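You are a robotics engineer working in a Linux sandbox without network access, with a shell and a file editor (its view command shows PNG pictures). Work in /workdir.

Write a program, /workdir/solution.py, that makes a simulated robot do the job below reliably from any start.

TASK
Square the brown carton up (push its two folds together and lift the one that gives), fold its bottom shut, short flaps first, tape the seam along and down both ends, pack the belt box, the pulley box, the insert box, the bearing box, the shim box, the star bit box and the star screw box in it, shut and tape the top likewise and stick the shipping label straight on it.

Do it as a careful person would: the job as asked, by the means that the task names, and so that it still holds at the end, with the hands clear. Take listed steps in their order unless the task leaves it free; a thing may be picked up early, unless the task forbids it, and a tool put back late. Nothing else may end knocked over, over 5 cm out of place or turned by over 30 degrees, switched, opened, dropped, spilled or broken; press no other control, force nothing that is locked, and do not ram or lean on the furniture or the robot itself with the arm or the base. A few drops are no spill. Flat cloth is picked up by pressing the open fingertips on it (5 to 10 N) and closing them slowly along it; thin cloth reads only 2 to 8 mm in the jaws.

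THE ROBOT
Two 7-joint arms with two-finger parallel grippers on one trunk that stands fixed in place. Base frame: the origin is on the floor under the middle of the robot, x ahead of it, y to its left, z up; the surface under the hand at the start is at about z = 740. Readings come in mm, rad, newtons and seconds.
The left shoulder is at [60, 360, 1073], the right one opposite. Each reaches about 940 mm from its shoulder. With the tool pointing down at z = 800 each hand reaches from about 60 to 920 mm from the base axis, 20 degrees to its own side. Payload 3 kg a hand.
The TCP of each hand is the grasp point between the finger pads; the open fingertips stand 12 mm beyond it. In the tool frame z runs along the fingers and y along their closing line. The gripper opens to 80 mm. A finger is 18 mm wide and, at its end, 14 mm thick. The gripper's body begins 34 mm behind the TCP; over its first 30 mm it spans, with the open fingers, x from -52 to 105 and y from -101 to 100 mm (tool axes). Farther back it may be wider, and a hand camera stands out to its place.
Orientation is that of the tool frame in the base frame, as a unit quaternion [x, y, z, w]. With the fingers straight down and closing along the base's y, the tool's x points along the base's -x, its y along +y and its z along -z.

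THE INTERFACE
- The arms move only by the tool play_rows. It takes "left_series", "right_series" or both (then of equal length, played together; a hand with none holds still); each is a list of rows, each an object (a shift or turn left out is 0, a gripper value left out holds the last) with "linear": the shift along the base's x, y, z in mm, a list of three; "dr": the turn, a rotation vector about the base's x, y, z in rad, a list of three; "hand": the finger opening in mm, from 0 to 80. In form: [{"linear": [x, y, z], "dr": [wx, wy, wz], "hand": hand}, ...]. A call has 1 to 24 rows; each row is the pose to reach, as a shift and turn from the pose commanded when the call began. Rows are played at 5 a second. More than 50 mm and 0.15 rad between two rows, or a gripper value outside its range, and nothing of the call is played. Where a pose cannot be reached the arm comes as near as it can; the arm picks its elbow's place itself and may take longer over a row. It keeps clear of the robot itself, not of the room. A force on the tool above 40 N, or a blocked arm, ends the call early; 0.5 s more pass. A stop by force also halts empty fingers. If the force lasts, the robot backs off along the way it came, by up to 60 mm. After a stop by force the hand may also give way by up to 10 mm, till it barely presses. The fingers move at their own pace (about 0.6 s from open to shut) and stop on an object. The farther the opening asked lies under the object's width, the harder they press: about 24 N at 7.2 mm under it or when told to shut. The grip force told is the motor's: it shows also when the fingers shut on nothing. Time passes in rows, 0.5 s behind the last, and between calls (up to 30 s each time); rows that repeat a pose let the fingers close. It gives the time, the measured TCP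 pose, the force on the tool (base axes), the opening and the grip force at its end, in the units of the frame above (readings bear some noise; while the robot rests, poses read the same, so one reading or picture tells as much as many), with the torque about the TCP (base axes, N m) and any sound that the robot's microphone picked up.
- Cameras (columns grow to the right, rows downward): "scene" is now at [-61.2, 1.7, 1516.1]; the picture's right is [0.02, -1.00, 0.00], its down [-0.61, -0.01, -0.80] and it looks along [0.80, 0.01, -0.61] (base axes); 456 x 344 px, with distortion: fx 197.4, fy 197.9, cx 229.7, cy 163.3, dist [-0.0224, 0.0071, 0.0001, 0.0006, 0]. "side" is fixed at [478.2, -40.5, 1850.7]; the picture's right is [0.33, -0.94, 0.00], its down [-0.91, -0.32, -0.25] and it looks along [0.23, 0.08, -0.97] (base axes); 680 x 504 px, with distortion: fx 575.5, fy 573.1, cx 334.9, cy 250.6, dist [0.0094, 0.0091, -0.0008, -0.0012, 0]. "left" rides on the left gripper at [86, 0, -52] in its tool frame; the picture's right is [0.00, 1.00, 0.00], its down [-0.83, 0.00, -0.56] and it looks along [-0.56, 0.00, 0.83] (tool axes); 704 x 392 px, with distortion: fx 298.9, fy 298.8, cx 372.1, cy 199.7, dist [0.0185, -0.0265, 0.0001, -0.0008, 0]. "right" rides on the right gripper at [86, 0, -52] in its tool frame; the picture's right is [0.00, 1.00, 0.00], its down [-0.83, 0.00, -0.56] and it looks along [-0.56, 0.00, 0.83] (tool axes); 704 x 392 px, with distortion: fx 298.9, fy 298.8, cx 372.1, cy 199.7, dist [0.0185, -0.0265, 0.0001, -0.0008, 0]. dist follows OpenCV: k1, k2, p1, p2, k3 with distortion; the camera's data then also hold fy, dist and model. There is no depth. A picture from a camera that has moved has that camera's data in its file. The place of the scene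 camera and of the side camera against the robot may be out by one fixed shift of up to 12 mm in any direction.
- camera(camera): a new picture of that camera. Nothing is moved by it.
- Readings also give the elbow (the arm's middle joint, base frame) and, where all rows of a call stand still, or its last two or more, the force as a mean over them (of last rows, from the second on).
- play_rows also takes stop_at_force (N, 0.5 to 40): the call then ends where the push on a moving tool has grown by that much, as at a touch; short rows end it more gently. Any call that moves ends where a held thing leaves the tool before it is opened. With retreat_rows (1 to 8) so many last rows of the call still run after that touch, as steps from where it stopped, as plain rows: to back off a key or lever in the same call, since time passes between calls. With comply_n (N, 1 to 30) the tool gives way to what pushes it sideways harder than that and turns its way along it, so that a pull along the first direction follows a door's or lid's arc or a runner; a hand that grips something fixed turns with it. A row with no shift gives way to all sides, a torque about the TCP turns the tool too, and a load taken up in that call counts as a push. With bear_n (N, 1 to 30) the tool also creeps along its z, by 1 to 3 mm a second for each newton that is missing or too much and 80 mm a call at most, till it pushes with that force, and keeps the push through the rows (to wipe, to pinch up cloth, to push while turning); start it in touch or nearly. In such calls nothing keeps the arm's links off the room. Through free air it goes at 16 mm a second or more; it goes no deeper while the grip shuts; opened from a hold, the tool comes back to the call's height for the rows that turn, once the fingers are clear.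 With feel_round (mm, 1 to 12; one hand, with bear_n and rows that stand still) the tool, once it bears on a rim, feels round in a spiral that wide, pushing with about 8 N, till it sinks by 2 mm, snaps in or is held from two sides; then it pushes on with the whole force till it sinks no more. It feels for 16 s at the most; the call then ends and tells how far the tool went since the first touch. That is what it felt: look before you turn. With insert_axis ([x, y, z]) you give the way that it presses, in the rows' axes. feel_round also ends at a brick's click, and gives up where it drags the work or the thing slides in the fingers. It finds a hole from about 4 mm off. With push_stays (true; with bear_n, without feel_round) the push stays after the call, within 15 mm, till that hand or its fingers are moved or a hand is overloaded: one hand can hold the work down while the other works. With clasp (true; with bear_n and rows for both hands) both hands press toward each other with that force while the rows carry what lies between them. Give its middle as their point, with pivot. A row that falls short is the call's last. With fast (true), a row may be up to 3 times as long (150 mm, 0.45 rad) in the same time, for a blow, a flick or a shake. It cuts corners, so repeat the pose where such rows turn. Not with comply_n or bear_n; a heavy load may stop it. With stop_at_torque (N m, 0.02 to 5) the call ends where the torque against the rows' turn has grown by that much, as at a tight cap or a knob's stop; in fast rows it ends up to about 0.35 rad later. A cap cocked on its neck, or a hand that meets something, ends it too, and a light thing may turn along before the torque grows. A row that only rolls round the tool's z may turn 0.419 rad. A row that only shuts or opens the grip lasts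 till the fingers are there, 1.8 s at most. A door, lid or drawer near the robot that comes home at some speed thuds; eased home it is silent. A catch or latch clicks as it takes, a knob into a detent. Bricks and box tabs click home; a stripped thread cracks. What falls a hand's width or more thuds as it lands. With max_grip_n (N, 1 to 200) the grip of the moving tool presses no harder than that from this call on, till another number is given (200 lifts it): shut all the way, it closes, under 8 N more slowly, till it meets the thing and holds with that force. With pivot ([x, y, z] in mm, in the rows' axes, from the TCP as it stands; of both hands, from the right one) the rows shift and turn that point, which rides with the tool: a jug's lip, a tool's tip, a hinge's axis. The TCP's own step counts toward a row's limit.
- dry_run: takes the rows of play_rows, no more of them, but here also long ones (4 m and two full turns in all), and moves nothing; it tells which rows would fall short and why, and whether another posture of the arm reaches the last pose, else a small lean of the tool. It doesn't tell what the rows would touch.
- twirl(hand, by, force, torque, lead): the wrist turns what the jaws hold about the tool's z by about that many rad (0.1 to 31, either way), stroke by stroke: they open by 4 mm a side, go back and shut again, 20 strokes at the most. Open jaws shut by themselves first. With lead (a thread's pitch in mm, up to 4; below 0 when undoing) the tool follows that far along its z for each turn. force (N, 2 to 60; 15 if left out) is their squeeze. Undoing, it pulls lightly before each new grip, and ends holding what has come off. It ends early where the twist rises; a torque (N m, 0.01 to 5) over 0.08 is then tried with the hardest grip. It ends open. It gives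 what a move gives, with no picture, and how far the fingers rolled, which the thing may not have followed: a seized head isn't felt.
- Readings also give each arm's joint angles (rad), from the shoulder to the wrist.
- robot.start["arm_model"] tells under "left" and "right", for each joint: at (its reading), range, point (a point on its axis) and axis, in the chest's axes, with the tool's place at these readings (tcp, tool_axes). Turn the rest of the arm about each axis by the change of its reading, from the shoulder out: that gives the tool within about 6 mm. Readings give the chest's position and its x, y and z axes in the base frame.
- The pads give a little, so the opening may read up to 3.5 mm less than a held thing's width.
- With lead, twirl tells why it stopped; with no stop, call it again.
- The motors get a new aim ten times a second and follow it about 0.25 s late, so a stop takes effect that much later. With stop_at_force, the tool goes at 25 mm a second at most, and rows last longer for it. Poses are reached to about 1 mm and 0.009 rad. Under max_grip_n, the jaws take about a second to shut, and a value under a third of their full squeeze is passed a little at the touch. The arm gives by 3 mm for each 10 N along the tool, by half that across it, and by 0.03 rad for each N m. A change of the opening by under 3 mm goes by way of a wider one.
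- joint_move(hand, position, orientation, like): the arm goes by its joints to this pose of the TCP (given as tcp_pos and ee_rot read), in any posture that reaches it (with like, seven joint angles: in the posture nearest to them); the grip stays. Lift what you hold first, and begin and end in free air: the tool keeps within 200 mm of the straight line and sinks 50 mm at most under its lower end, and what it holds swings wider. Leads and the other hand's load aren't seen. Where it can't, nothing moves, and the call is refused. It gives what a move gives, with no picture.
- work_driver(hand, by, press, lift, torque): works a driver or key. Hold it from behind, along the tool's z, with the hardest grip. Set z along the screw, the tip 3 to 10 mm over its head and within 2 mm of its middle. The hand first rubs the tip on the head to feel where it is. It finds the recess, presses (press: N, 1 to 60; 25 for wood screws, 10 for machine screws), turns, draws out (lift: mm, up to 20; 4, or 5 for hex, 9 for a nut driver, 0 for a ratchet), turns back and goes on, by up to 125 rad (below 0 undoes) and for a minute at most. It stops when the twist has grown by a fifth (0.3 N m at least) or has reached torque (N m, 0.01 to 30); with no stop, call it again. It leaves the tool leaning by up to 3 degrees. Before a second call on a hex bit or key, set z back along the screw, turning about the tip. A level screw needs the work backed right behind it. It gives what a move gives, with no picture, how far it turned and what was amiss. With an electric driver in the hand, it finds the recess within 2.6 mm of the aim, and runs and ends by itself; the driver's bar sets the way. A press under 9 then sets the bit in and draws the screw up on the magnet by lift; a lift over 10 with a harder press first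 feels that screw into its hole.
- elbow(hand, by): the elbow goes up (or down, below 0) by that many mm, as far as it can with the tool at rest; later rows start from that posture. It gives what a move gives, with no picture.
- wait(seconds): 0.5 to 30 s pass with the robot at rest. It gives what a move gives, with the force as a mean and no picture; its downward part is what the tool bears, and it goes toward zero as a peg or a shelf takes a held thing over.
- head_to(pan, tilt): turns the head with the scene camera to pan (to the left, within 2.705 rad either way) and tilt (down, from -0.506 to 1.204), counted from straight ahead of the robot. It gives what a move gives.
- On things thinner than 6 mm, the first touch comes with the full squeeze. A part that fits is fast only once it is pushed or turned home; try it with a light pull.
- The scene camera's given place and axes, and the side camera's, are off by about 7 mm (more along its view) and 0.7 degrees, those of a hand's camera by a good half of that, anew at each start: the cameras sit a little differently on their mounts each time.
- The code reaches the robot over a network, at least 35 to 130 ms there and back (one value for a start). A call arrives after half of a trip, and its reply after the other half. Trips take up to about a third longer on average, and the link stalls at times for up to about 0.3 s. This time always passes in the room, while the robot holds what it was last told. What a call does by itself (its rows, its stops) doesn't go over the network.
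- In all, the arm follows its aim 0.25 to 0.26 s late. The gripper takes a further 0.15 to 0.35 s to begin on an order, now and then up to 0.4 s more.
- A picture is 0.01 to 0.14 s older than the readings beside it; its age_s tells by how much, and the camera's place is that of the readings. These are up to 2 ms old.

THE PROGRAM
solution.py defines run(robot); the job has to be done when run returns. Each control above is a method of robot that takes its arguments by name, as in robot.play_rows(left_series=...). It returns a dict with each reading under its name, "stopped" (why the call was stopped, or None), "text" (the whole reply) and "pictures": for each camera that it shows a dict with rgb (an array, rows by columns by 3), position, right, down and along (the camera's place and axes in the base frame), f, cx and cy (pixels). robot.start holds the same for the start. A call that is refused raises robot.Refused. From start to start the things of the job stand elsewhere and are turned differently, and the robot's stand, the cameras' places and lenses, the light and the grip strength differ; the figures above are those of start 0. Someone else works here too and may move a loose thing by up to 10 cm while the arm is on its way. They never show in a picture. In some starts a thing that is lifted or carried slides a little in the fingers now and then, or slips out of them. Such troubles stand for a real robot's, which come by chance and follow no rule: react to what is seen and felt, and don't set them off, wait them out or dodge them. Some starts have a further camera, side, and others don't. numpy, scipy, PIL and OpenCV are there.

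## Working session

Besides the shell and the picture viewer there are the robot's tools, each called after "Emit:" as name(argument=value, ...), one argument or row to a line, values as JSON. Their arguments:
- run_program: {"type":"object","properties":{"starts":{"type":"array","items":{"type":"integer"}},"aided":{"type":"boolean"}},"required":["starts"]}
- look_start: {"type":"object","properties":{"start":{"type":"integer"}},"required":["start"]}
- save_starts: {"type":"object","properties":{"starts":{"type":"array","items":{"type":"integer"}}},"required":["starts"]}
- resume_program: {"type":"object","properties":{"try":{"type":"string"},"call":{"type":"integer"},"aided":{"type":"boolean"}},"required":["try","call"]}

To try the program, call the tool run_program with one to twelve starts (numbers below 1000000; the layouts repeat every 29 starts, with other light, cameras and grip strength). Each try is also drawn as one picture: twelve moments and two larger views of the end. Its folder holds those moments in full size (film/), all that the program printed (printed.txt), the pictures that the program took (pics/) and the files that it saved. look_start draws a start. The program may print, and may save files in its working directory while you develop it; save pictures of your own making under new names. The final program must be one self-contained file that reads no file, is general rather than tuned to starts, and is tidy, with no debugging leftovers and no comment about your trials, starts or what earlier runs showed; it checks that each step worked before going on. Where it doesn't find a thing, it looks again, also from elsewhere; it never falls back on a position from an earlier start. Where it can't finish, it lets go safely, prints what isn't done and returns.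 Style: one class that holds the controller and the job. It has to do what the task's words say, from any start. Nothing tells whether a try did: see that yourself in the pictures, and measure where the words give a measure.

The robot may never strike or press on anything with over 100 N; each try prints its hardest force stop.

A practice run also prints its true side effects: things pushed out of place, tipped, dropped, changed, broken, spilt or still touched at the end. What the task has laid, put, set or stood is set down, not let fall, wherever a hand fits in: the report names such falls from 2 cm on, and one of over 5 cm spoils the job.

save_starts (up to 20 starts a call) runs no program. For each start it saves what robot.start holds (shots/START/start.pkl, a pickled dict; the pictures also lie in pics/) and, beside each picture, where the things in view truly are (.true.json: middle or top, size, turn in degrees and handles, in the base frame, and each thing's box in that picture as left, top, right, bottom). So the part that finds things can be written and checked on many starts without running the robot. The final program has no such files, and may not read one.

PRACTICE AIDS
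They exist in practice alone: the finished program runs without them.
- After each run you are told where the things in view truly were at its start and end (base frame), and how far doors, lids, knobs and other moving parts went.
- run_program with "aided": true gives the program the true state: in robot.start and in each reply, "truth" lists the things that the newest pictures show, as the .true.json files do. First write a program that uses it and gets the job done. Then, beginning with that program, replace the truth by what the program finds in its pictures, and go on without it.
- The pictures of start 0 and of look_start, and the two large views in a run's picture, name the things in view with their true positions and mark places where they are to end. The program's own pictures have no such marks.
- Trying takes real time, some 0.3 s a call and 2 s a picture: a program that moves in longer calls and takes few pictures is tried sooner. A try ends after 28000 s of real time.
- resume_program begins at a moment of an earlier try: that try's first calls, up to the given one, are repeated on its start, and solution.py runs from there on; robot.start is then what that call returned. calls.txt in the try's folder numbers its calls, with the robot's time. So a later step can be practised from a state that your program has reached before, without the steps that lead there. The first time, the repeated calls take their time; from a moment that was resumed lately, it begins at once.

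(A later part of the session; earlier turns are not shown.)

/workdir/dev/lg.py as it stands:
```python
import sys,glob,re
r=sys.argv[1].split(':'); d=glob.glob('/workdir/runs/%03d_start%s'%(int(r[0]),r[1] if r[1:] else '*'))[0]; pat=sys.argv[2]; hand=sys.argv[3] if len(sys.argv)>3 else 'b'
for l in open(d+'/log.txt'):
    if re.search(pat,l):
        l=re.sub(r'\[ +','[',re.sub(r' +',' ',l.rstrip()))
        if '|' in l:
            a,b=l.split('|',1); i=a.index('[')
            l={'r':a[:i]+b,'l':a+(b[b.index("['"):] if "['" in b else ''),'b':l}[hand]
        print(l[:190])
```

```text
truly, at the start (base frame, mm): brown carton middle [725.0, 130.0, 742.0], turned -90.0 degrees; belt box middle [710.0, 320.0, 754.0], turned -92.0 degrees; brown carton inside top [680.0, 130.0, 823.0], turned -90.0 degrees; pulley box middle [800.0, 310.0, 755.0], turned -86.0 degrees; insert box middle [625.0, 315.0, 751.0], turned -87.0 degrees; bearing box middle [640.0, 415.0, 754.0], turned -95.0 degrees; shim box middle [885.0, 340.0, 750.0], turned -88.0 degrees; star bit box middle [805.0, 415.0, 750.0], turned -94.0 degrees; star screw box middle [725.0, 420.0, 751.0], turned -84.0 degrees; shipping label middle [845.0, -380.0, 815.0], turned -90.0 degrees; brown carton back bottom flap middle [634.0, -30.0, 751.0], turned to 0.0 degrees (shut 90.0, open 0.0); brown carton right bottom flap middle [638.0, -60.0, 745.0], turned to -0.0 degrees (shut 90.0, open 0.0); brown carton back wall middle [725.0, -30.0, 751.0], turned to 178.0 degrees (shut 90.0, open 0.0); brown carton front bottom flap middle [634.0, 130.0, 742.0], turned to 0.0 degrees (shut 90.0, open 0.0); brown carton left bottom flap middle [638.0, 160.0, 748.0], turned to 0.0 degrees (shut 90.0, open 0.0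); brown carton left wall middle [725.0, 160.0, 748.0], turned to 2.0 degrees (shut 90.0, open 0.0)
truly, at the end (base frame, mm): brown carton middle [649.0, -93.0, 792.0], turned 163.0 degrees; shipping label middle [621.0, -39.0, 845.0], turned -107.0 degrees; brown carton front top flap middle [661.0, -54.0, 843.0], turned to 90.0 degrees (shut 90.0, open 0.0); brown carton back top flap middle [684.0, 25.0, 843.0], turned to 89.9 degrees (shut 90.0, open 0.0); brown carton left top flap middle [741.0, -36.0, 839.0], turned to 89.7 degrees (shut 90.0, open 0.0); brown carton back wall middle [696.0, 64.0, 792.0], turned to 90.4 degrees (shut 90.0, open 0.0); brown carton right top flap middle [605.0, 7.0, 839.0], turned to 89.7 degrees (shut 90.0, open 0.0); brown carton left wall middle [780.0, -47.0, 792.0], turned to 89.6 degrees (shut 90.0, open 0.0); brown carton right wall middle [566.0, 18.0, 792.0], turned to 89.6 degrees (shut 90.0, open 0.0); red tape gun middle [745.0, -245.0, 769.0], turned 2.0 degrees; label feeder middle [871.0, -380.0, 777.0], turned -90.0 degrees
truly, parts that move: brown carton back bottom flap turns from 90 (shut) to 0 (open) degrees: 0 at the start, -41.6 to 90.3 on the way, 90 at the end; brown carton right bottom flap turns from 90 (shut) to 0 (open) degrees: -0 at the start, -6.6 to 95.2 on the way, 89.7 at the end; brown carton back wall turns from 90 (shut) to 0 (open) degrees: 178 at the start, 45 to 178 on the way, 90.4 at the end; brown carton front bottom flap turns from 90 (shut) to 0 (open) degrees: 0 at the start, -43.7 to 90.3 on the way, 90 at the end; brown carton left bottom flap turns from 90 (shut) to 0 (open) degrees: 0 at the start, -7.2 to 96.8 on the way, 89.7 at the end; brown carton left wall turns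 from 90 (shut) to 0 (open) degrees: 2 at the start, 2 to 135 on the way, 89.6 at the end; brown carton left top flap turns from 90 (shut) to 0 (open) degrees: 0 at the start, -36.5 to 95.6 on the way, 89.7 at the end; brown carton right wall turns from 90 (shut) to 0 (open) degrees: 2 at the start, 2 to 135 on the way, 89.6 at the end
0@0   #46 lift_fold:591 ['stopped in row 9 (right hand): the force on the tool passed its limit at 41 N (the readings are from after the stop); the commanded pose is now the measured one']
FAIL opening the flat carton RuntimeError('stopped in row 9 (right hand): the force on the tool passed its limit at 41 N (the readings are from after the stop); the commanded pose is now the measured one') [('open_carton', 603), ('lift_fold', 591), ('both', 266), ('move', 230)] #46
again 0@50 1@76 2@98 3@127 4@146 5@236 6@261 7@291 8@308 9@324 10@341 11@357 12@374 13@390 14@407 15@425 16@446 17@533   #545 lay_label:1080 ['left hand out of reach, approached as far as the arm can: row 7 (row 7: the arm is stretched; short by 13.0 mm and 0.105 rad)']
FAIL the label RuntimeError('the left hand did not reach its pose') [('stick_label', 1101), ('lay_label', 1080), ('go', 257), ('move', 230)] #545
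  #548 withdraw:1123 ['left hand out of reach, approached as far as the arm can: row 1 (row 1: the arm is stretched; short by 6.0 mm and 0.0 rad)']
  #549 withdraw:1123 ['left hand out of reach, approached as far as the arm can: row 2 (row 2: the arm is stretched; short by 11.0 mm and 0.0 rad)']
again 17@551 The carton is packed, taped and labelled.
100@590

start 35: the program ran to its end; ended at 1091 s after 586 calls; force stops 1, the hardest at 41 N; side effects: none; picture: runs/088_start35/film.png
truly, at the start (base frame, mm): brown carton middle [725.0, 130.0, 742.0], turned -90.0 degrees; belt box middle [710.0, 320.0, 754.0], turned -92.0 degrees; brown carton inside top [680.0, 130.0, 823.0], turned -90.0 degrees; pulley box middle [800.0, 310.0, 755.0], turned -86.0 degrees; insert box middle [625.0, 315.0, 751.0], turned -87.0 degrees; bearing box middle [640.0, 415.0, 754.0], turned -95.0 degrees; shim box middle [885.0, 340.0, 750.0], turned -88.0 degrees; star bit box middle [805.0, 415.0, 750.0], turned -94.0 degrees; star screw box middle [725.0, 420.0, 751.0], turned -84.0 degrees; shipping label middle [845.0, -380.0, 815.0], turned -90.0 degrees; brown carton back bottom flap middle [634.0, -30.0, 751.0], turned to 0.0 degrees (shut 90.0, open 0.0); brown carton back wall middle [725.0, -30.0, 751.0], turned to 178.0 degrees (shut 90.0, open 0.0); red tape gun middle [744.0, -241.0, 769.0], turned 2.0 degrees; brown carton back top flap middle [816.0, -30.0, 751.0], turned to 0.0 degrees (shut 90.0, open 0.0); brown carton front bottom flap middle [634.0, 130.0, 742.0], turned to 0.0 degrees (shut 90.0, open 0.0); brown carton left bottom flap middle [638.0, 160.0, 748.0], turned to 0.0 degrees (shut 90.0, open 0.0)
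truly, at the end (base frame, mm): brown carton middle [645.0, -91.0, 792.0], turned 162.0 degrees; shipping label middle [614.0, -36.0, 845.0], turned -108.0 degrees; brown carton back top flap middle [680.0, 27.0, 843.0], turned to 89.8 degrees (shut 90.0, open 0.0); brown carton front top flap middle [657.0, -52.0, 843.0], turned to 90.1 degrees (shut 90.0, open 0.0); brown carton left top flap middle [737.0, -35.0, 839.0], turned to 89.8 degrees (shut 90.0, open 0.0); brown carton right top flap middle [601.0, 9.0, 839.0], turned to 89.8 degrees (shut 90.0, open 0.0); brown carton back wall middle [693.0, 66.0, 792.0], turned to 90.8 degrees (shut 90.0, open 0.0); brown carton left wall middle [776.0, -46.0, 792.0], turned to 89.2 degrees (shut 90.0, open 0.0); brown carton right wall middle [562.0, 21.0, 792.0], turned to 89.2 degrees (shut 90.0, open 0.0); red tape gun middle [747.0, -241.0, 769.0], turned 2.0 degrees; label feeder middle [871.0, -380.0, 777.0], turned -90.0 degrees
truly, parts that move: brown carton back bottom flap turns from 90 (shut) to 0 (open) degrees: 0 at the start, -42.3 to 90.3 on the way, 90 at the end; brown carton back wall turns from 90 (shut) to 0 (open) degrees: 178 at the start, 90 to 178 on the way, 90.8 at the end; brown carton back top flap turns from 90 (shut) to 0 (open) degrees: 0 at the start, -88.9 to 90.3 on the way, 89.8 at the end; brown carton front bottom flap turns from 90 (shut) to 0 (open) degrees: 0 at the start, -43 to 90.3 on the way, 90 at the end; brown carton left bottom flap turns from 90 (shut) to 0 (open) degrees: 0 at the start, -6.5 to 94.9 on the way, 89.7 at the end; brown carton left wall turns from 90 (shut) to 0 (open) degrees: 2 at the start, 2 to 135 on the way, 89.2 at the end; brown carton left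 top flap turns from 90 (shut) to 0 (open) degrees: 0 at the start, -38.3 to 95.9 on the way, 89.8 at the end; brown carton right wall turns from 90 (shut) to 0 (open) degrees: 2 at the start, 2 to 135 on the way, 89.2 at the end
0@0   #46 lift_fold:591 ['stopped in row 8 (right hand): the force on the tool passed its limit at 41 N (the readings are from after the stop); the commanded pose is now the measured one']
FAIL opening the flat carton RuntimeError('stopped in row 8 (right hand): the force on the tool passed its limit at 41 N (the readings are from after the stop); the commanded pose is now the measured one') [('open_carton', 603), ('lift_fold', 591), ('both', 266), ('move', 230)] #46
again 0@50 1@76 2@98 3@127 4@146 5@234 6@260 7@290 8@307 9@323 10@340 11@356 12@376 13@392 14@409 15@427 16@448 17@534   #546 lay_label:1080 ['left hand out of reach, approached as far as the arm can: row 7 (row 7: the arm is stretched; short by 6.0 mm and 0.035 rad)']
The carton is packed, taped and labelled.
100@586

start 36: the program ran to its end; ended at 1074 s after 601 calls; force stops 1, the hardest at 40 N; side effects: none; picture: runs/088_start36/film.png
truly, at the start (base frame, mm): brown carton middle [725.0, 130.0, 742.0], turned -90.0 degrees; belt box middle [710.0, 320.0, 754.0], turned -92.0 degrees; brown carton inside top [680.0, 130.0, 823.0], turned -90.0 degrees; pulley box middle [800.0, 310.0, 755.0], turned -86.0 degrees; insert box middle [625.0, 315.0, 751.0], turned -87.0 degrees; bearing box middle [640.0, 415.0, 754.0], turned -95.0 degrees; shim box middle [885.0, 340.0, 750.0], turned -88.0 degrees; star bit box middle [805.0, 415.0, 750.0], turned -94.0 degrees; star screw box middle [725.0, 420.0, 751.0], turned -84.0 degrees;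 shipping label middle [845.0, -380.0, 815.0], turned -90.0 degrees; brown carton back bottom flap middle [634.0, -30.0, 751.0], turned to 0.0 degrees (shut 90.0, open 0.0); brown carton right bottom flap middle [638.0, -60.0, 745.0], turned to -0.0 degrees (shut 90.0, open 0.0); brown carton back wall middle [725.0, -30.0, 751.0], turned to 178.0 degrees (shut 90.0, open 0.0); brown carton front bottom flap middle [634.0, 130.0, 742.0], turned to 0.0 degrees (shut 90.0, open 0.0); brown carton left bottom flap middle [638.0, 160.0, 748.0], turned to 0.0 degrees (shut 90.0, open 0.0); brown carton back top flap middle [816.0, -30.0, 751.0], turned to 0.0 degrees (shut 90.0, open 0.0)
truly, at the end (base frame, mm): brown carton middle [639.0, -88.0, 792.0], turned 163.0 degrees; shipping label middle [845.0, -380.0, 815.0], turned -90.0 degrees; brown carton front top flap middle [651.0, -49.0, 843.0], turned to 90.1 degrees (shut 90.0, open 0.0); red tape gun middle [744.0, -244.0, 769.0], turned 2.0 degrees; brown carton back top flap middle [672.0, 30.0, 843.0], turned to 90.1 degrees (shut 90.0, open 0.0); brown carton right top flap middle [594.0, 13.0, 839.0], turned to 89.8 degrees (shut 90.0, open 0.0); brown carton back wall middle [684.0, 69.0, 792.0], turned to 91.5 degrees (shut 90.0, open 0.0); brown carton left top flap middle [729.0, -32.0, 839.0], turned to 89.8 degrees (shut 90.0, open 0.0); brown carton right wall middle [555.0, 24.0, 792.0], turned to 88.5 degrees (shut 90.0, open 0.0)
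truly, parts that move: brown carton back bottom flap turns from 90 (shut) to 0 (open) degrees: 0 at the start, -43.6 to 90.3 on the way, 90 at the end; brown carton right bottom flap turns from 90 (shut) to 0 (open) degrees: -0 at the start, -6.1 to 95.9 on the way, 89.7 at the end; brown carton back wall turns from 90 (shut) to 0 (open) degrees: 178 at the start, 90.8 to 178 on the way, 91.5 at the end; brown carton front bottom flap turns from 90 (shut) to 0 (open) degrees: 0 at the start, -44.1 to 90.3 on the way, 90 at the end; brown carton left bottom flap turns from 90 (shut) to 0 (open) degrees: 0 at the start, -6.2 to 96.1 on the way, 89.7 at the end; brown carton back top flap turns from 90 (shut) to 0 (open) degrees: 0 at the start, -87.9 to 90.3 on the way, 90.1 at the end; brown carton left wall turns from 90 (shut) to 0 (open) degrees: 2 at the start, 2 to 135 on the way, 88.5 at the end; brown carton left top flap turns from 90 (shut) to 0 (open) degrees: 0 at the start, -37.4 to 94.4 on the way, 89.8 at the end
0@0   #46 lift_fold:591 ['stopped in row 7 (right hand): the force on the tool passed its limit at 40 N (the readings are from after the stop); the commanded pose is now the measured one']
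FAIL opening the flat carton RuntimeError('stopped in row 7 (right hand): the force on the tool passed its limit at 40 N (the readings are from after the stop); the commanded pose is now the measured one') [('open_carton', 603), ('lift_fold', 591), ('both', 266), ('move', 230)] #46
again 0@50 1@76 2@98 3@127 4@146 5@232 6@257 7@287 8@304 9@320   #332 pack:1038 ['stopped in row 7 (left hand): the held thing left the tool; the commanded pose is now the measured one']
FAIL packing the insert box RuntimeError('stopped in row 7 (left hand): the held thing left the tool; the commanded pose is now the measured one') [('<lambda>', 1145), ('pack', 1038), ('go', 257), ('move', 230)] #332
again 9@337 10@360 11@376 12@393 13@409 14@426 15@444 16@465 17@547   #552 reach:261 ['right hand out of reach, approached as far as the arm can: row 1 (row 1: joint 6 at its end (1 is at the shoulder); short by 19.0 mm and 0.0 rad)']
FAIL the label RuntimeError('the right hand did not reach its pose') [('stick_label', 1100), ('take_label', 1059), ('reach', 261), ('go', 257), ('move', 230)] #552
again 17@556   #567 reach:261 ['right hand out of reach, approached as far as the arm can: row 1 (row 1: joint 6 at its end (1 is at the shoulder); short by 20.0 mm and 0.0 rad)']
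FAIL the label RuntimeError('the right hand did not reach its pose') [('stick_label', 1100), ('take_label', 1059), ('reach', 261), ('go', 257), ('move', 230)] #567
again 17@571   #582 reach:261 ['right hand out of reach, approached as far as the arm can: row 1 (row 1: joint 6 at its end (1 is at the shoulder); short by 10.0 mm and 0.0 rad)']
FAIL the label RuntimeError('the right hand did not reach its pose') [('stick_label', 1100), ('take_label', 1059), ('reach', 261), ('go', 257), ('move', 230)] #582
again 17@586   #597 reach:261 ['right hand out of reach, approached as far as the arm can: row 1 (row 1: joint 6 at its end (1 is at the shoulder); short by 18.0 mm and 0.0 rad)']
FAIL the label RuntimeError('the right hand did not reach its pose') [('stick_label', 1100), ('take_label', 1059), ('reach', 261), ('go', 257), ('move', 230)] #597
Stopped: the right hand did not reach its pose. Not done: the label.
100@601

start 58: the program ran to its end; ended at 1110 s after 599 calls; force stops 1, the hardest at 40 N; side effects: none; picture: runs/088_start58/film.png
truly, at the start (base frame, mm): brown carton middle [679.0, 139.0, 742.0], turned -76.0 degrees; belt box middle [710.0, 320.0, 754.0], turned -92.0 degrees; brown carton inside top [635.0, 128.0, 823.0], turned -76.0 degrees; pulley box middle [809.0, 323.0, 755.0], turned -88.0 degrees; insert box middle [632.0, 320.0, 751.0], turned -75.0 degrees; bearing box middle [608.0, 424.0, 754.0], turned -93.0 degrees; shim box middle [876.0, 266.0, 750.0], turned -94.0 degrees; star bit box middle [792.0, 470.0, 750.0], turned -62.0 degrees; star screw box middle [713.0, 413.0, 751.0], turned -67.0 degrees; shipping label middle [810.0, -419.0, 815.0], turned -85.0 degrees; brown carton back bottom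 flap middle [629.0, -38.0, 751.0], turned to 0.0 degrees (shut 90.0, open 0.0); brown carton back wall middle [718.0, -16.0, 751.0], turned to 178.0 degrees (shut 90.0, open 0.0); brown carton front bottom flap middle [590.0, 117.0, 742.0], turned to 0.0 degrees (shut 90.0, open 0.0); brown carton left bottom flap middle [586.0, 147.0, 748.0], turned to 0.0 degrees (shut 90.0, open 0.0); brown carton back top flap middle [806.0, 7.0, 751.0], turned to 0.0 degrees (shut 90.0, open 0.0); brown carton left wall middle [671.0, 169.0, 748.0], turned to 2.0 degrees (shut 90.0, open 0.0)
truly, at the end (base frame, mm): brown carton middle [652.0, -103.0, 792.0], turned 164.0 degrees; shipping label middle [631.0, -51.0, 845.0], turned -107.0 degrees; brown carton front top flap middle [663.0, -64.0, 843.0], turned to 90.0 degrees (shut 90.0, open 0.0); red tape gun middle [747.0, -242.0, 769.0], turned 2.0 degrees; brown carton right top flap middle [605.0, -4.0, 839.0], turned to 89.8 degrees (shut 90.0, open 0.0); brown carton back top flap middle [683.0, 16.0, 843.0], turned to 89.8 degrees (shut 90.0, open 0.0); brown carton left top flap middle [742.0, -44.0, 839.0], turned to 89.8 degrees (shut 90.0, open 0.0); brown carton back wall middle [695.0, 55.0, 792.0], turned to 90.9 degrees (shut 90.0, open 0.0); label feeder middle [837.0, -416.0, 777.0], turned -85.0 degrees; brown carton right wall middle [566.0, 6.0, 792.0], turned to 89.1 degrees (shut 90.0, open 0.0)
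truly, parts that move: brown carton back bottom flap turns from 90 (shut) to 0 (open) degrees: 0 at the start, -44.5 to 90.3 on the way, 90 at the end; brown carton back wall turns from 90 (shut) to 0 (open) degrees: 178 at the start, 45 to 178 on the way, 90.9 at the end; brown carton front bottom flap turns from 90 (shut) to 0 (open) degrees: 0 at the start, -42.8 to 90.3 on the way, 90 at the end; brown carton left bottom flap turns from 90 (shut) to 0 (open) degrees: 0 at the start, -7.3 to 95.2 on the way, 89.7 at the end; brown carton back top flap turns from 90 (shut) to 0 (open) degrees: 0 at the start, -88.8 to 90.3 on the way, 89.8 at the end; brown carton left wall turns from 90 (shut) to 0 (open) degrees: 2 at the start, 2 to 135 on the way, 89.1 at the end; brown carton left top flap turns from 90 (shut) to 0 (open) degrees: 0 at the start, -37.5 to 95.3 on the way, 89.8 at the end; brown carton front top flap turns from 90 (shut) to 0 (open) degrees: 0 at the start, -89.4 to 90.3 on the way, 90 at the end
0@0 1@57 2@79 3@108 4@127 5@213 6@238 7@268 8@285 9@301 10@318 11@334 12@351 13@367 14@384 15@402 16@423 17@506   #513 take_label:1060 ['stopped in row 1 (right hand): the force on the tool passed its limit at 40 N (the readings are from after the stop); the commanded pose is now the measured one']
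FAIL the label RuntimeError('stopped in row 1 (right hand): the force on the tool passed its limit at 40 N (the readings are from after the stop); the commanded pose is now the measured one') [('stick_label', 1100), ('take_label', 1060), ('fingers', 269), ('move', 230)] #513
again 17@518   #529 reach:261 ['right hand out of reach, approached as far as the arm can: row 2 (row 2: joint 6 at its end (1 is at the shoulder); short by 20.0 mm and 0.0 rad)']
  #536 lay_label:1080 ['left hand out of reach, approached as far as the arm can: row 7 (row 7: the arm is stretched; short by 4.0 mm and 0.035 rad)']
  #546 lay_label:1084 ['right hand out of reach, approached as far as the arm can: row 6 (row 6: the arm would meet the other arm; short by 27.0 mm and 0.122 rad)']
FAIL the label RuntimeError('the right hand did not reach its pose') [('stick_label', 1101), ('lay_label', 1084), ('go', 257), ('move', 230)] #546
again 17@551   #562 reach:261 ['right hand out of reach, approached as far as the arm can: row 2 (row 2: joint 6 at its end (1 is at the shoulder); short by 31.0 mm and 0.0 rad)']
FAIL the label RuntimeError('the right hand did not reach its pose') [('stick_label', 1100), ('take_label', 1059), ('reach', 261), ('go', 257), ('move', 230)] #562
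again 17@566   #584 lay_label:1080 ['left hand out of reach, approached as far as the arm can: row 7 (row 7: the arm is stretched; short by 6.0 mm and 0.035 rad)']
  #594 lay_label:1084 ['right hand out of reach, approached as far as the arm can: row 6 (row 6: the arm would meet the other arm; short by 23.0 mm and 0.105 rad)']
FAIL the label RuntimeError('the right hand did not reach its pose') [('stick_label', 1101), ('lay_label', 1084), ('go', 257), ('move', 230)] #594
Stopped: the right hand did not reach its pose. Not done: the label.
100@599

start 60: the program ran to its end; ended at 1096 s after 619 calls; force stops 0; side effects: none; picture: runs/088_start60/film.png
truly, at the start (base frame, mm): brown carton middle [670.0, 127.0, 742.0], turned -70.0 degrees; belt box middle [698.0, 315.0, 754.0], turned -72.0 degrees; brown carton inside top [628.0, 112.0, 823.0], turned -70.0 degrees; pulley box middle [810.0, 304.0, 755.0], turned -91.0 degrees; insert box middle [621.0, 295.0, 751.0], turned -93.0 degrees; bearing box middle [638.0, 415.0, 754.0], turned -118.0 degrees; shim box middle [900.0, 284.0, 750.0], turned -105.0 degrees; star bit box middle [835.0, 425.0, 750.0], turned -76.0 degrees; star screw box middle [724.0, 465.0, 751.0], turned -68.0 degrees; shipping label middle [885.0, -400.0, 815.0], turned -92.0 degrees; brown carton back bottom flap middle [639.0, -55.0, 751.0], turned to 0.0 degrees (shut 90.0, open 0.0); brown carton front bottom flap middle [584.0, 96.0, 742.0], turned to 0.0 degrees (shut 90.0, open 0.0); brown carton left bottom flap middle [577.0, 125.0, 748.0], turned to 0.0 degrees (shut 90.0, open 0.0); brown carton back wall middle [725.0, -23.0, 751.0], turned to 178.0 degrees (shut 90.0, open 0.0); brown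 carton left wall middle [660.0, 155.0, 748.0], turned to 2.0 degrees (shut 90.0, open 0.0); red tape gun middle [744.0, -241.0, 769.0], turned 2.0 degrees
truly, at the end (base frame, mm): brown carton middle [641.0, -94.0, 792.0], turned 163.0 degrees; shipping label middle [553.0, -66.0, 843.0], turned -72.0 degrees; brown carton front top flap middle [654.0, -55.0, 843.0], turned to 90.1 degrees (shut 90.0, open 0.0); red tape gun middle [744.0, -241.0, 769.0], turned 2.0 degrees; brown carton back top flap middle [676.0, 24.0, 843.0], turned to 89.9 degrees (shut 90.0, open 0.0); brown carton right top flap middle [597.0, 6.0, 839.0], turned to 89.8 degrees (shut 90.0, open 0.0); brown carton back wall middle [688.0, 63.0, 792.0], turned to 90.9 degrees (shut 90.0, open 0.0); brown carton left top flap middle [733.0, -38.0, 839.0], turned to 89.8 degrees (shut 90.0, open 0.0); brown carton right wall middle [558.0, 18.0, 792.0], turned to 89.1 degrees (shut 90.0, open 0.0)
truly, parts that move: brown carton back bottom flap turns from 90 (shut) to 0 (open) degrees: 0 at the start, -42.9 to 90.3 on the way, 90 at the end; brown carton front bottom flap turns from 90 (shut) to 0 (open) degrees: 0 at the start, -42.3 to 90.3 on the way, 90 at the end; brown carton left bottom flap turns from 90 (shut) to 0 (open) degrees: 0 at the start, -6.3 to 95.1 on the way, 89.7 at the end; brown carton back wall turns from 90 (shut) to 0 (open) degrees: 178 at the start, 89.7 to 178 on the way, 90.9 at the end; brown carton left wall turns from 90 (shut) to 0 (open) degrees: 2 at the start, 2 to 135 on the way, 89.1 at the end; brown carton left top flap turns from 90 (shut) to 0 (open) degrees: 0 at the start, -37.3 to 94.8 on the way, 89.8 at the end; brown carton front top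 flap turns from 90 (shut) to 0 (open) degrees: 0 at the start, -88.2 to 90.3 on the way, 90.1 at the end; brown carton right bottom flap turns from 90 (shut) to 0 (open) degrees: -0 at the start, -6.8 to 95.4 on the way, 89.7 at the end
0@0 1@57 2@79 3@108 4@127 5@215 6@240 7@270 8@287 9@303 10@320 11@336 12@353 13@369 14@386 15@404 16@425 17@508   #520 lay_label:1080 ['left hand out of reach, approached as far as the arm can: row 7 (row 7: the arm is stretched; short by 4.0 mm and 0.017 rad)']
FAIL the label RuntimeError('the label does not lie straight on the carton') [('stick_label', 1108)] #560
again 17@562   #578 take_label:1057 ['right hand out of reach, approached as far as the arm can: row 17 (row 17: the arm is stretched; short by 7.0 mm and 0.052 rad)']
FAIL the label RuntimeError('the right hand did not reach its pose') [('stick_label', 1100), ('take_label', 1057), ('go', 257), ('move', 230)] #578
  #579 withdraw:1123 ['right hand out of reach, approached as far as the arm can: row 1 (row 1: the arm is stretched; short by 4.0 mm and 0.0 rad)']
again 17@581   #597 take_label:1057 ['right hand out of reach, approached as far as the arm can: row 17 (row 17: the arm is stretched; short by 8.0 mm and 0.07 rad)']
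FAIL the label RuntimeError('the right hand did not reach its pose') [('stick_label', 1100), ('take_label', 1057), ('go', 257), ('move', 230)] #597
  #598 withdraw:1123 ['right hand out of reach, approached as far as the arm can: row 2 (row 2: the arm is stretched; short by 11.0 mm and 0.0 rad)']
again 17@600   #616 take_label:1057 ['right hand out of reach, approached as far as the arm can: row 17 (row 17: the arm is stretched; short by 8.0 mm and 0.07 rad)']
FAIL the label RuntimeError('the right hand did not reach its pose') [('stick_label', 1100), ('take_label', 1057), ('go', 257), ('move', 230)] #616
  #617 withdraw:1123 ['right hand out of reach, approached as far as the arm can: row 2 (row 2: the arm is stretched; short by 10.0 mm and 0.0 rad)']
Stopped: the right hand did not reach its pose. Not done: the label.
100@619

start 61: the program ran to its end; ended at 1099 s after 594 calls; force stops 1, the hardest at 40 N; side effects: none; picture: runs/088_start61/film.png
truly, at the start (base frame, mm): brown carton middle [653.0, 141.0, 742.0], turned -78.0 degrees; belt box middle [735.0, 332.0, 754.0], turned -92.0 degrees; brown carton inside top [610.0, 132.0, 823.0], turned -78.0 degrees; pulley box middle [810.0, 327.0, 755.0], turned -100.0 degrees; insert box middle [637.0, 314.0, 751.0], turned -99.0 degrees; bearing box middle [648.0, 459.0, 754.0], turned -97.0 degrees; shim box middle [885.0, 427.0, 750.0], turned -105.0 degrees; star bit box middle [804.0, 414.0, 750.0], turned -122.0 degrees; star screw box middle [737.0, 419.0, 751.0], turned -96.0 degrees; shipping label middle [757.0, -399.0, 815.0], turned -118.0 degrees; brown carton back bottom flap middle [596.0, -34.0, 751.0], turned to 0.0 degrees (shut 90.0, open 0.0); brown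 carton left bottom flap middle [561.0, 153.0, 748.0], turned to 0.0 degrees (shut 90.0, open 0.0); brown carton front bottom flap middle [564.0, 123.0, 742.0], turned to 0.0 degrees (shut 90.0, open 0.0); brown carton left wall middle [647.0, 171.0, 748.0], turned to 2.0 degrees (shut 90.0, open 0.0); brown carton back wall middle [686.0, -15.0, 751.0], turned to 178.0 degrees (shut 90.0, open 0.0)
truly, at the end (base frame, mm): brown carton middle [647.0, -93.0, 793.0], turned 164.0 degrees; shipping label middle [616.0, -38.0, 845.0], turned -107.0 degrees; brown carton back top flap middle [678.0, 26.0, 843.0], turned to 89.9 degrees (shut 90.0, open 0.0); brown carton front top flap middle [659.0, -54.0, 843.0], turned to 90.0 degrees (shut 90.0, open 0.0); brown carton right top flap middle [600.0, 7.0, 839.0], turned to 89.7 degrees (shut 90.0, open 0.0); brown carton back wall middle [689.0, 65.0, 792.0], turned to 91.7 degrees (shut 90.0, open 0.0); brown carton left top flap middle [736.0, -35.0, 839.0], turned to 89.7 degrees (shut 90.0, open 0.0); red tape gun middle [713.0, -240.0, 769.0], turned 2.0 degrees; brown carton right wall middle [561.0, 18.0, 792.0], turned to 88.3 degrees (shut 90.0, open 0.0); brown carton left wall middle [775.0, -45.0, 792.0], turned to 88.3 degrees (shut 90.0, open 0.0); label feeder middle [781.0, -411.0, 777.0], turned -119.0 degrees
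truly, parts that move: brown carton back bottom flap turns from 90 (shut) to 0 (open) degrees: 0 at the start, -42.6 to 90.3 on the way, 89.9 at the end; brown carton left bottom flap turns from 90 (shut) to 0 (open) degrees: 0 at the start, -6.2 to 96.2 on the way, 89.7 at the end; brown carton front bottom flap turns from 90 (shut) to 0 (open) degrees: 0 at the start, -42.4 to 90.3 on the way, 89.9 at the end; brown carton left wall turns from 90 (shut) to 0 (open) degrees: 2 at the start, 2 to 135 on the way, 88.3 at the end; brown carton back wall turns from 90 (shut) to 0 (open) degrees: 178 at the start, 90 to 178 on the way, 91.7 at the end; brown carton left top flap turns from 90 (shut) to 0 (open) degrees: 0 at the start, -36.9 to 92.8 on the way, 89.7 at the end; brown carton front top flap turns from 90 (shut) to 0 (open) degrees: 0 at the start, -89.4 to 90.3 on the way, 90 at the end; brown carton right wall turns from 90 (shut) to 0 (open) degrees: 2 at the start, 2 to 135 on the way, 88.3 at the end
0@0   #46 lift_fold:591 ['stopped in row 10 (right hand): the force on the tool passed its limit at 40 N (the readings are from after the stop); the commanded pose is now the measured one']
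FAIL opening the flat carton RuntimeError('stopped in row 10 (right hand): the force on the tool passed its limit at 40 N (the readings are from after the stop); the commanded pose is now the measured one') [('open_carton', 603), ('lift_fold', 591), ('both', 266), ('move', 230)] #46
again 0@50 1@76 2@98 3@127 4@146 5@239 6@265 7@295 8@312 9@328 10@345 11@361 12@381 13@397 14@414 15@432 16@453 17@541   #553 lay_label:1080 ['left hand out of reach, approached as far as the arm can: row 7 (row 7: the arm is stretched; short by 8.0 mm and 0.07 rad)']
FAIL the label RuntimeError('the left hand did not reach its pose') [('stick_label', 1101), ('lay_label', 1080), ('go', 257), ('move', 230)] #553
  #556 withdraw:1123 ['left hand out of reach, approached as far as the arm can: row 2 (row 2: the arm is stretched; short by 10.0 mm and 0.0 rad)']
  #557 withdraw:1123 ['left hand out of reach, approached as far as the arm can: row 1 (row 1: the arm is stretched; short by 9.0 mm and 0.0 rad)']
again 17@559 The carton is packed, taped and labelled.
100@594

start 62: the program ran to its end; ended at 510 s after 293 calls; force stops 0; side effects: none; picture: runs/088_start62/film.png
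truly, at the start (base frame, mm): brown carton middle [711.0, 90.0, 742.0], turned -84.0 degrees; belt box middle [681.0, 300.0, 754.0], turned -77.0 degrees; brown carton inside top [667.0, 86.0, 823.0], turned -84.0 degrees; pulley box middle [803.0, 265.0, 755.0], turned -97.0 degrees; insert box middle [587.0, 284.0, 751.0], turned -77.0 degrees; bearing box middle [647.0, 447.0, 754.0], turned -102.0 degrees; shim box middle [878.0, 337.0, 750.0], turned -116.0 degrees; star bit box middle [851.0, 443.0, 750.0], turned -126.0 degrees; star screw box middle [714.0, 464.0, 751.0], turned -103.0 degrees; shipping label middle [724.0, -432.0, 815.0], turned -100.0 degrees; brown carton back bottom flap middle [636.0, -78.0, 751.0], turned to 0.0 degrees (shut 90.0, open 0.0); brown carton back wall middle [727.0, -69.0, 751.0], turned to 178.0 degrees (shut 90.0, open 0.0); red tape gun middle [744.0, -241.0, 769.0], turned 2.0 degrees; brown carton front bottom flap middle [620.0, 81.0, 742.0], turned to 0.0 degrees (shut 90.0, open 0.0); brown carton left bottom flap middle [621.0, 111.0, 748.0], turned to 0.0 degrees (shut 90.0, open 0.0); brown carton back top flap middle [818.0, -60.0, 751.0], turned to 0.0 degrees (shut 90.0, open 0.0)
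truly, at the end (base frame, mm): brown carton middle [635.0, -89.0, 792.0], turned 163.0 degrees; belt box middle [681.0, 300.0, 754.0], turned -77.0 degrees; brown carton inside top [659.0, -10.0, 748.0], turned 163.0 degrees; pulley box middle [803.0, 265.0, 755.0], turned -97.0 degrees; insert box middle [614.0, 327.0, 751.0], turned -77.0 degrees; bearing box middle [647.0, 447.0, 754.0], turned -102.0 degrees; shim box middle [878.0, 337.0, 750.0], turned -116.0 degrees; star bit box middle [851.0, 443.0, 750.0], turned -126.0 degrees; star screw box middle [714.0, 464.0, 751.0], turned -103.0 degrees; shipping label middle [724.0, -432.0, 815.0], turned -100.0 degrees; brown carton front top flap middle [635.0, -89.0, 884.0], turned to 0.0 degrees (shut 90.0, open 0.0); brown carton back top flap middle [681.0, 67.0, 884.0], turned to 1.5 degrees (shut 90.0, open 0.0); brown carton right top flap middle [551.0, 23.0, 880.0], turned to 0.1 degrees (shut 90.0, open 0.0); label feeder middle [750.0, -436.0, 777.0], turned -100.0 degrees; red tape gun middle [744.0, -240.0, 769.0], turned 2.0 degrees; brown carton left top flap middle [765.0, -43.0, 880.0], turned to -0.0 degrees (shut 90.0, open 0.0)
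truly, parts that move: brown carton back bottom flap turns from 90 (shut) to 0 (open) degrees: 0 at the start, -41.3 to 90.3 on the way, 89.9 at the end; brown carton back wall turns from 90 (shut) to 0 (open) degrees: 178 at the start, 89 to 178 on the way, 90.8 at the end; brown carton front bottom flap turns from 90 (shut) to 0 (open) degrees: 0 at the start, -43.6 to 90.3 on the way, 90 at the end; brown carton left bottom flap turns from 90 (shut) to 0 (open) degrees: 0 at the start, -7 to 95.9 on the way, 89.7 at the end; brown carton back top flap turns from 90 (shut) to 0 (open) degrees: 0 at the start, 0 to 1.7 on the way, 1.5 at the end; brown carton left wall turns from 90 (shut) to 0 (open) degrees: 2 at the start, 2 to 135 on the way, 89.2 at the end; brown carton left top flap turns from 90 (shut) to 0 (open) degrees: 0 at the start, 0 to 0 on the way, -0 at the end; brown carton right wall turns from 90 (shut) to 0 (open) degrees: 2 at the start, 2 to 135 on the way, 89.2 at the end
0@0 1@57 2@79 3@108 4@127 5@214 6@240   #248 spread_short_flaps:712 ['left hand out of reach, approached as far as the arm can: row 1 (row 1: the arm would meet the other arm; short by 17.0 mm and 0.0 rad)']
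FAIL opening the top RuntimeError('the left hand did not reach its pose') [('open_top', 779), ('spread_short_flaps', 712), ('both', 266), ('move', 230)] #248
again 6@254   #261 spread_short_flaps:711 ['left hand out of reach, approached as far as the arm can: row 11 (row 11: the arm would meet the other arm; short by 6.0 mm and 0.035 rad)']
FAIL opening the top RuntimeError('the left hand did not reach its pose') [('open_top', 779), ('spread_short_flaps', 711), ('both', 266), ('move', 230)] #261
again 6@267   #274 spread_short_flaps:711 ['left hand out of reach, approached as far as the arm can: row 11 (row 11: the arm would meet the other arm; short by 7.0 mm and 0.035 rad)']
FAIL opening the top RuntimeError('the left hand did not reach its pose') [('open_top', 779), ('spread_short_flaps', 711), ('both', 266), ('move', 230)] #274
again 6@280   #287 spread_short_flaps:711 ['left hand out of reach, approached as far as the arm can: row 11 (row 11: the arm would meet the other arm; short by 9.0 mm and 0.052 rad)']
FAIL opening the top RuntimeError('the left hand did not reach its pose') [('open_top', 779), ('spread_short_flaps', 711), ('both', 266), ('move', 230)] #287
Stopped: the left hand did not reach its pose. Not done: opening the top, packing the belt box, packing the pulley box, packing the insert box, packing the bearing box, packing the shim box, packing the star bit box, packing the star screw box, the top's short flaps, the top's long flaps, the top's tape, the label.
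100@293
```

```bash
cd /workdir; for s in 31 34 61; do echo "-- $s"; python3 dev/lg.py 88:$s 'lift_fold|lying' b | head -14 | cut -c1-150; done
```

```text
-- 31
 lying v6 [670.3 127.1 -69.9 2. ] err [-0. -0.3 0.1 0. ] m0.74 [-1.5 -0.2 6.3 0.3 0.1 0.2 -0.3 -2.8 4.9 0.4 0.2 -0.3]
21 watch_lying:542 t32 [696.5 221.4 1001.3] F[-0.1 0.9 -0.1] g80.1 | [696.3 -117.3 1000. ] F[0.2 0.4 -0.4] g79.6 Tz-0.01
 lying v8 [670.3 126.9 -69.7 2.4] err [0.3 -0.1 0.3 0.4] m0.69
32 watch_lying:542 t48 [604.5 177.1 998.5] F[-0.3 0.5 -1. ] g79.9 | [605.7 -166.2 998.5] F[0.5 0.1 -0.6] g80.0 Tz0.02
 lying v10 [608.8 84.9 -90.4 3.4] err [-0.2 -0.1 0.6 1.4] m0.69
38 lift_fold:582 t52 [610.3 213.9 784.7] F[-0.5 0.7 0.5] g40.3 | [608.1 -206.8 786.5] F[0.6 0. -0.7] g39.8 Tz0.02
39 lift_fold:583 t54 [610.9 214.4 759. ] F[0.2 -0.3 0.1] g40.3 | [607.4 -206.9 760.5] F[0.3 -0.1 0. ] g39.8 Tz0.02
40 lift_fold:584 t55 [610.7 214.7 755.1] F[-0.1 -0.9 0.9] g40.3 | [607.2 -205.5 755.7] F[0.6 0.4 0.7] g39.8 Tz-0.03
41 lift_fold:587 t58 [610.9 204.1 754.9] F[-0.5 13.6 1.6] g40.3 | [606.6 -195.5 755.3] F[0.3 -12.9 -0.7] g39.8 Tz-0.11
42 lift_fold:587 t60 [611.3 204.4 755. ] F[0.6 25.7 2.2] g40.3 | [608. -194.7 755.5] F[0.1 -25.2 -0.3] g39.8 Tz-0.22
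43 lift_fold:587 t61 [611.3 204.4 755. ] F[0.6 26.2 2. ] g40.3 | [608.1 -194.7 755.7] F[-0.5 -27.3 -0.6] g39.8 Tz-0.33
44 lift_fold:587 t62 [612. 204.4 754.9] F[-0.8 27.8 2.6] g40.3 | [608.2 -194.8 755.7] F[-0.1 -27.5 -0.5] g39.8 Tz-0.24
45 lift_fold:591 t68 [611.7 209.1 754.8] F[1.6 28.7 1.4] g40.3 | [610.1 -183.1 824.4] F[-0.2 -33.5 6. ] g39.8 Tz-0.39
46 lift_fold:591 t70 [611.8 212.1 754.5] F[-0.5 -0.5 -1.1] g40.3 | [611.3 -172.8 848.2] F[0.2 -0.2 -0.5] g39.8 Tz0.03 ['stopped in row 10 (right hand)
-- 34
 lying v6 [725.9 129.4 -90. 2. ] err [0.9 -0.6 -0. 0. ] m0.78 [0.7 -2.5 -0.7 -0. 0.1 0.3 -0.6 6.3 1.6 0.4 -0.2 -0.2]
21 watch_lying:542 t31 [725.4 220.6 999.8] F[-0.1 -0.6 0.3] g80.0 | [725.7 -120.8 1000.8] F[0.3 0.5 -0.4] g80.0 Tz0.01
 lying v8 [726.3 129.1 -89.9 2.9] err [1.3 -0.9 0.1 0.9] m0.72
32 watch_lying:542 t46 [607.1 174.4 1002.9] F[0.4 0.7 -1.1] g79.9 | [605. -165.5 999.3] F[0.4 -0.4 -1.2] g80.0 Tz-0.01
 lying v10 [607.9 83.8 -90.4 3.7] err [0.9 -2.2 0.6 1.7] m0.73
38 lift_fold:582 t50 [609. 212.1 786.5] F[-0.8 0.7 0.7] g40.0 | [605.1 -205.7 785.8] F[-0.4 0.4 0.4] g39.8 Tz-0.03
39 lift_fold:583 t52 [609.3 212.4 759.3] F[0.6 -0.3 0.1] g40.0 | [605.5 -204.6 758.6] F[-0.4 0.2 0.3] g39.8 Tz-0.01
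40 lift_fold:584 t53 [609.3 212.7 755.6] F[0.3 0.3 0.4] g40.0 | [605.9 -204.6 754.8] F[0. 0. 0.4] g39.8 Tz0.04
41 lift_fold:587 t56 [610.9 203.3 755.1] F[-0.2 16.2 1.8] g40.0 | [607.9 -196. 755.3] F[-0.3 -16.3 -0.1] g39.8 Tz-0.13
42 lift_fold:587 t58 [610.7 202.9 755.2] F[0.1 26.7 0.6] g40.0 | [607.9 -196. 755.4] F[-0.4 -26.7 -0.5] g39.8 Tz-0.28
43 lift_fold:587 t59 [610.7 202.9 755.2] F[0.2 26.9 0.2] g40.0 | [607.9 -196. 755.4] F[-0.4 -27. -0.5] g39.8 Tz-0.29
44 lift_fold:587 t60 [610.7 202.9 755.2] F[-0. 26.8 0.5] g40.0 | [607.9 -196. 755.4] F[-0.3 -27.1 -0.4] g39.8 Tz-0.22
45 lift_fold:591 t65 [611.1 207.8 754.8] F[-0.3 29.3 0.9] g40.0 | [608.7 -184.6 824.3] F[-0.5 -33.3 4.9] g39.8 Tz-0.37
46 lift_fold:591 t68 [610.4 210. 754.5] F[-0.6 0.4 -0.5] g40.0 | [609.8 -175.7 846.6] F[-0.4 0.2 0.9] g39.8 Tz0.00 ['stopped in row 9 (right hand): th
-- 61
 lying v6 [654.2 141.5 -78.2 2.1] err [0.1 0.1 -0.2 0.1] m0.73 [-3.7 0.3 2.6 0.4 0.4 -0. 0.1 4.4 7. 0.4 -0.1 0.2]
21 watch_lying:542 t32 [670.3 234.4 1000.4] F[0.7 -0.2 0.2] g80.3 | [671.5 -104. 999.1] F[-0.7 0.2 1.3] g79.9 Tz0.02
 lying v8 [654. 141.6 -78.2 2.8] err [1. 0.6 -0.2 0.8] m0.65
32 watch_lying:542 t47 [607.5 173.8 997.5] F[0.8 -0.4 0.4] g79.9 | [606.5 -163.3 996.7] F[-0.4 -0.5 0.1] g79.8 Tz0.01
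 lying v10 [607. 84.8 -90.5 3.3] err [1. -0.2 -0.5 1.3] m0.68
38 lift_fold:582 t53 [609.3 212.5 784.9] F[-0.4 -0.5 0.2] g40.2 | [604.7 -206.4 785.1] F[0.6 -0.4 -0.7] g39.6 Tz0.01
39 lift_fold:583 t54 [608.4 213.3 758.5] F[-0.4 0.1 -0.2] g40.2 | [604. -205.4 760.4] F[-0.5 0.5 -0.1] g39.6 Tz-0.03
40 lift_fold:584 t56 [608.6 213.4 754.7] F[0.1 -0.2 0.1] g40.2 | [603.9 -204.6 757.2] F[0.3 0.2 -0.8] g39.6 Tz0.02
41 lift_fold:587 t59 [608.7 204.9 754.7] F[-0.2 15.3 0.4] g40.2 | [605.3 -194.5 756.2] F[0. -16.1 -0.4] g39.6 Tz-0.11
42 lift_fold:587 t60 [609.5 204. 754.8] F[0.4 27.7 1.9] g40.2 | [605.7 -194.9 756.9] F[0. -27.3 -0.2] g39.6 Tz-0.25
43 lift_fold:587 t62 [610.4 204. 755. ] F[-0.3 27.6 1.8] g40.2 | [606.7 -195. 756.3] F[-0.2 -27.6 -0.5] g39.6 Tz-0.21
44 lift_fold:587 t63 [609.2 204.6 754.8] F[0.7 26.9 1.5] g40.2 | [606.3 -194.5 756.4] F[-0.1 -27.3 -0.3] g39.6 Tz-0.26
45 lift_fold:591 t68 [609.3 208.7 754.6] F[0.7 29. 0.9] g40.2 | [608.6 -183.5 825.9] F[-1. -32.6 6. ] g39.6 Tz-0.45
46 lift_fold:591 t71 [609.2 212.2 754.6] F[-0.3 2.9 0.4] g40.2 | [609.8 -174.9 849.7] F[-1.1 -4.2 0.9] g39.6 Tz-0.11 ['stopped in row 10 (right hand):
```

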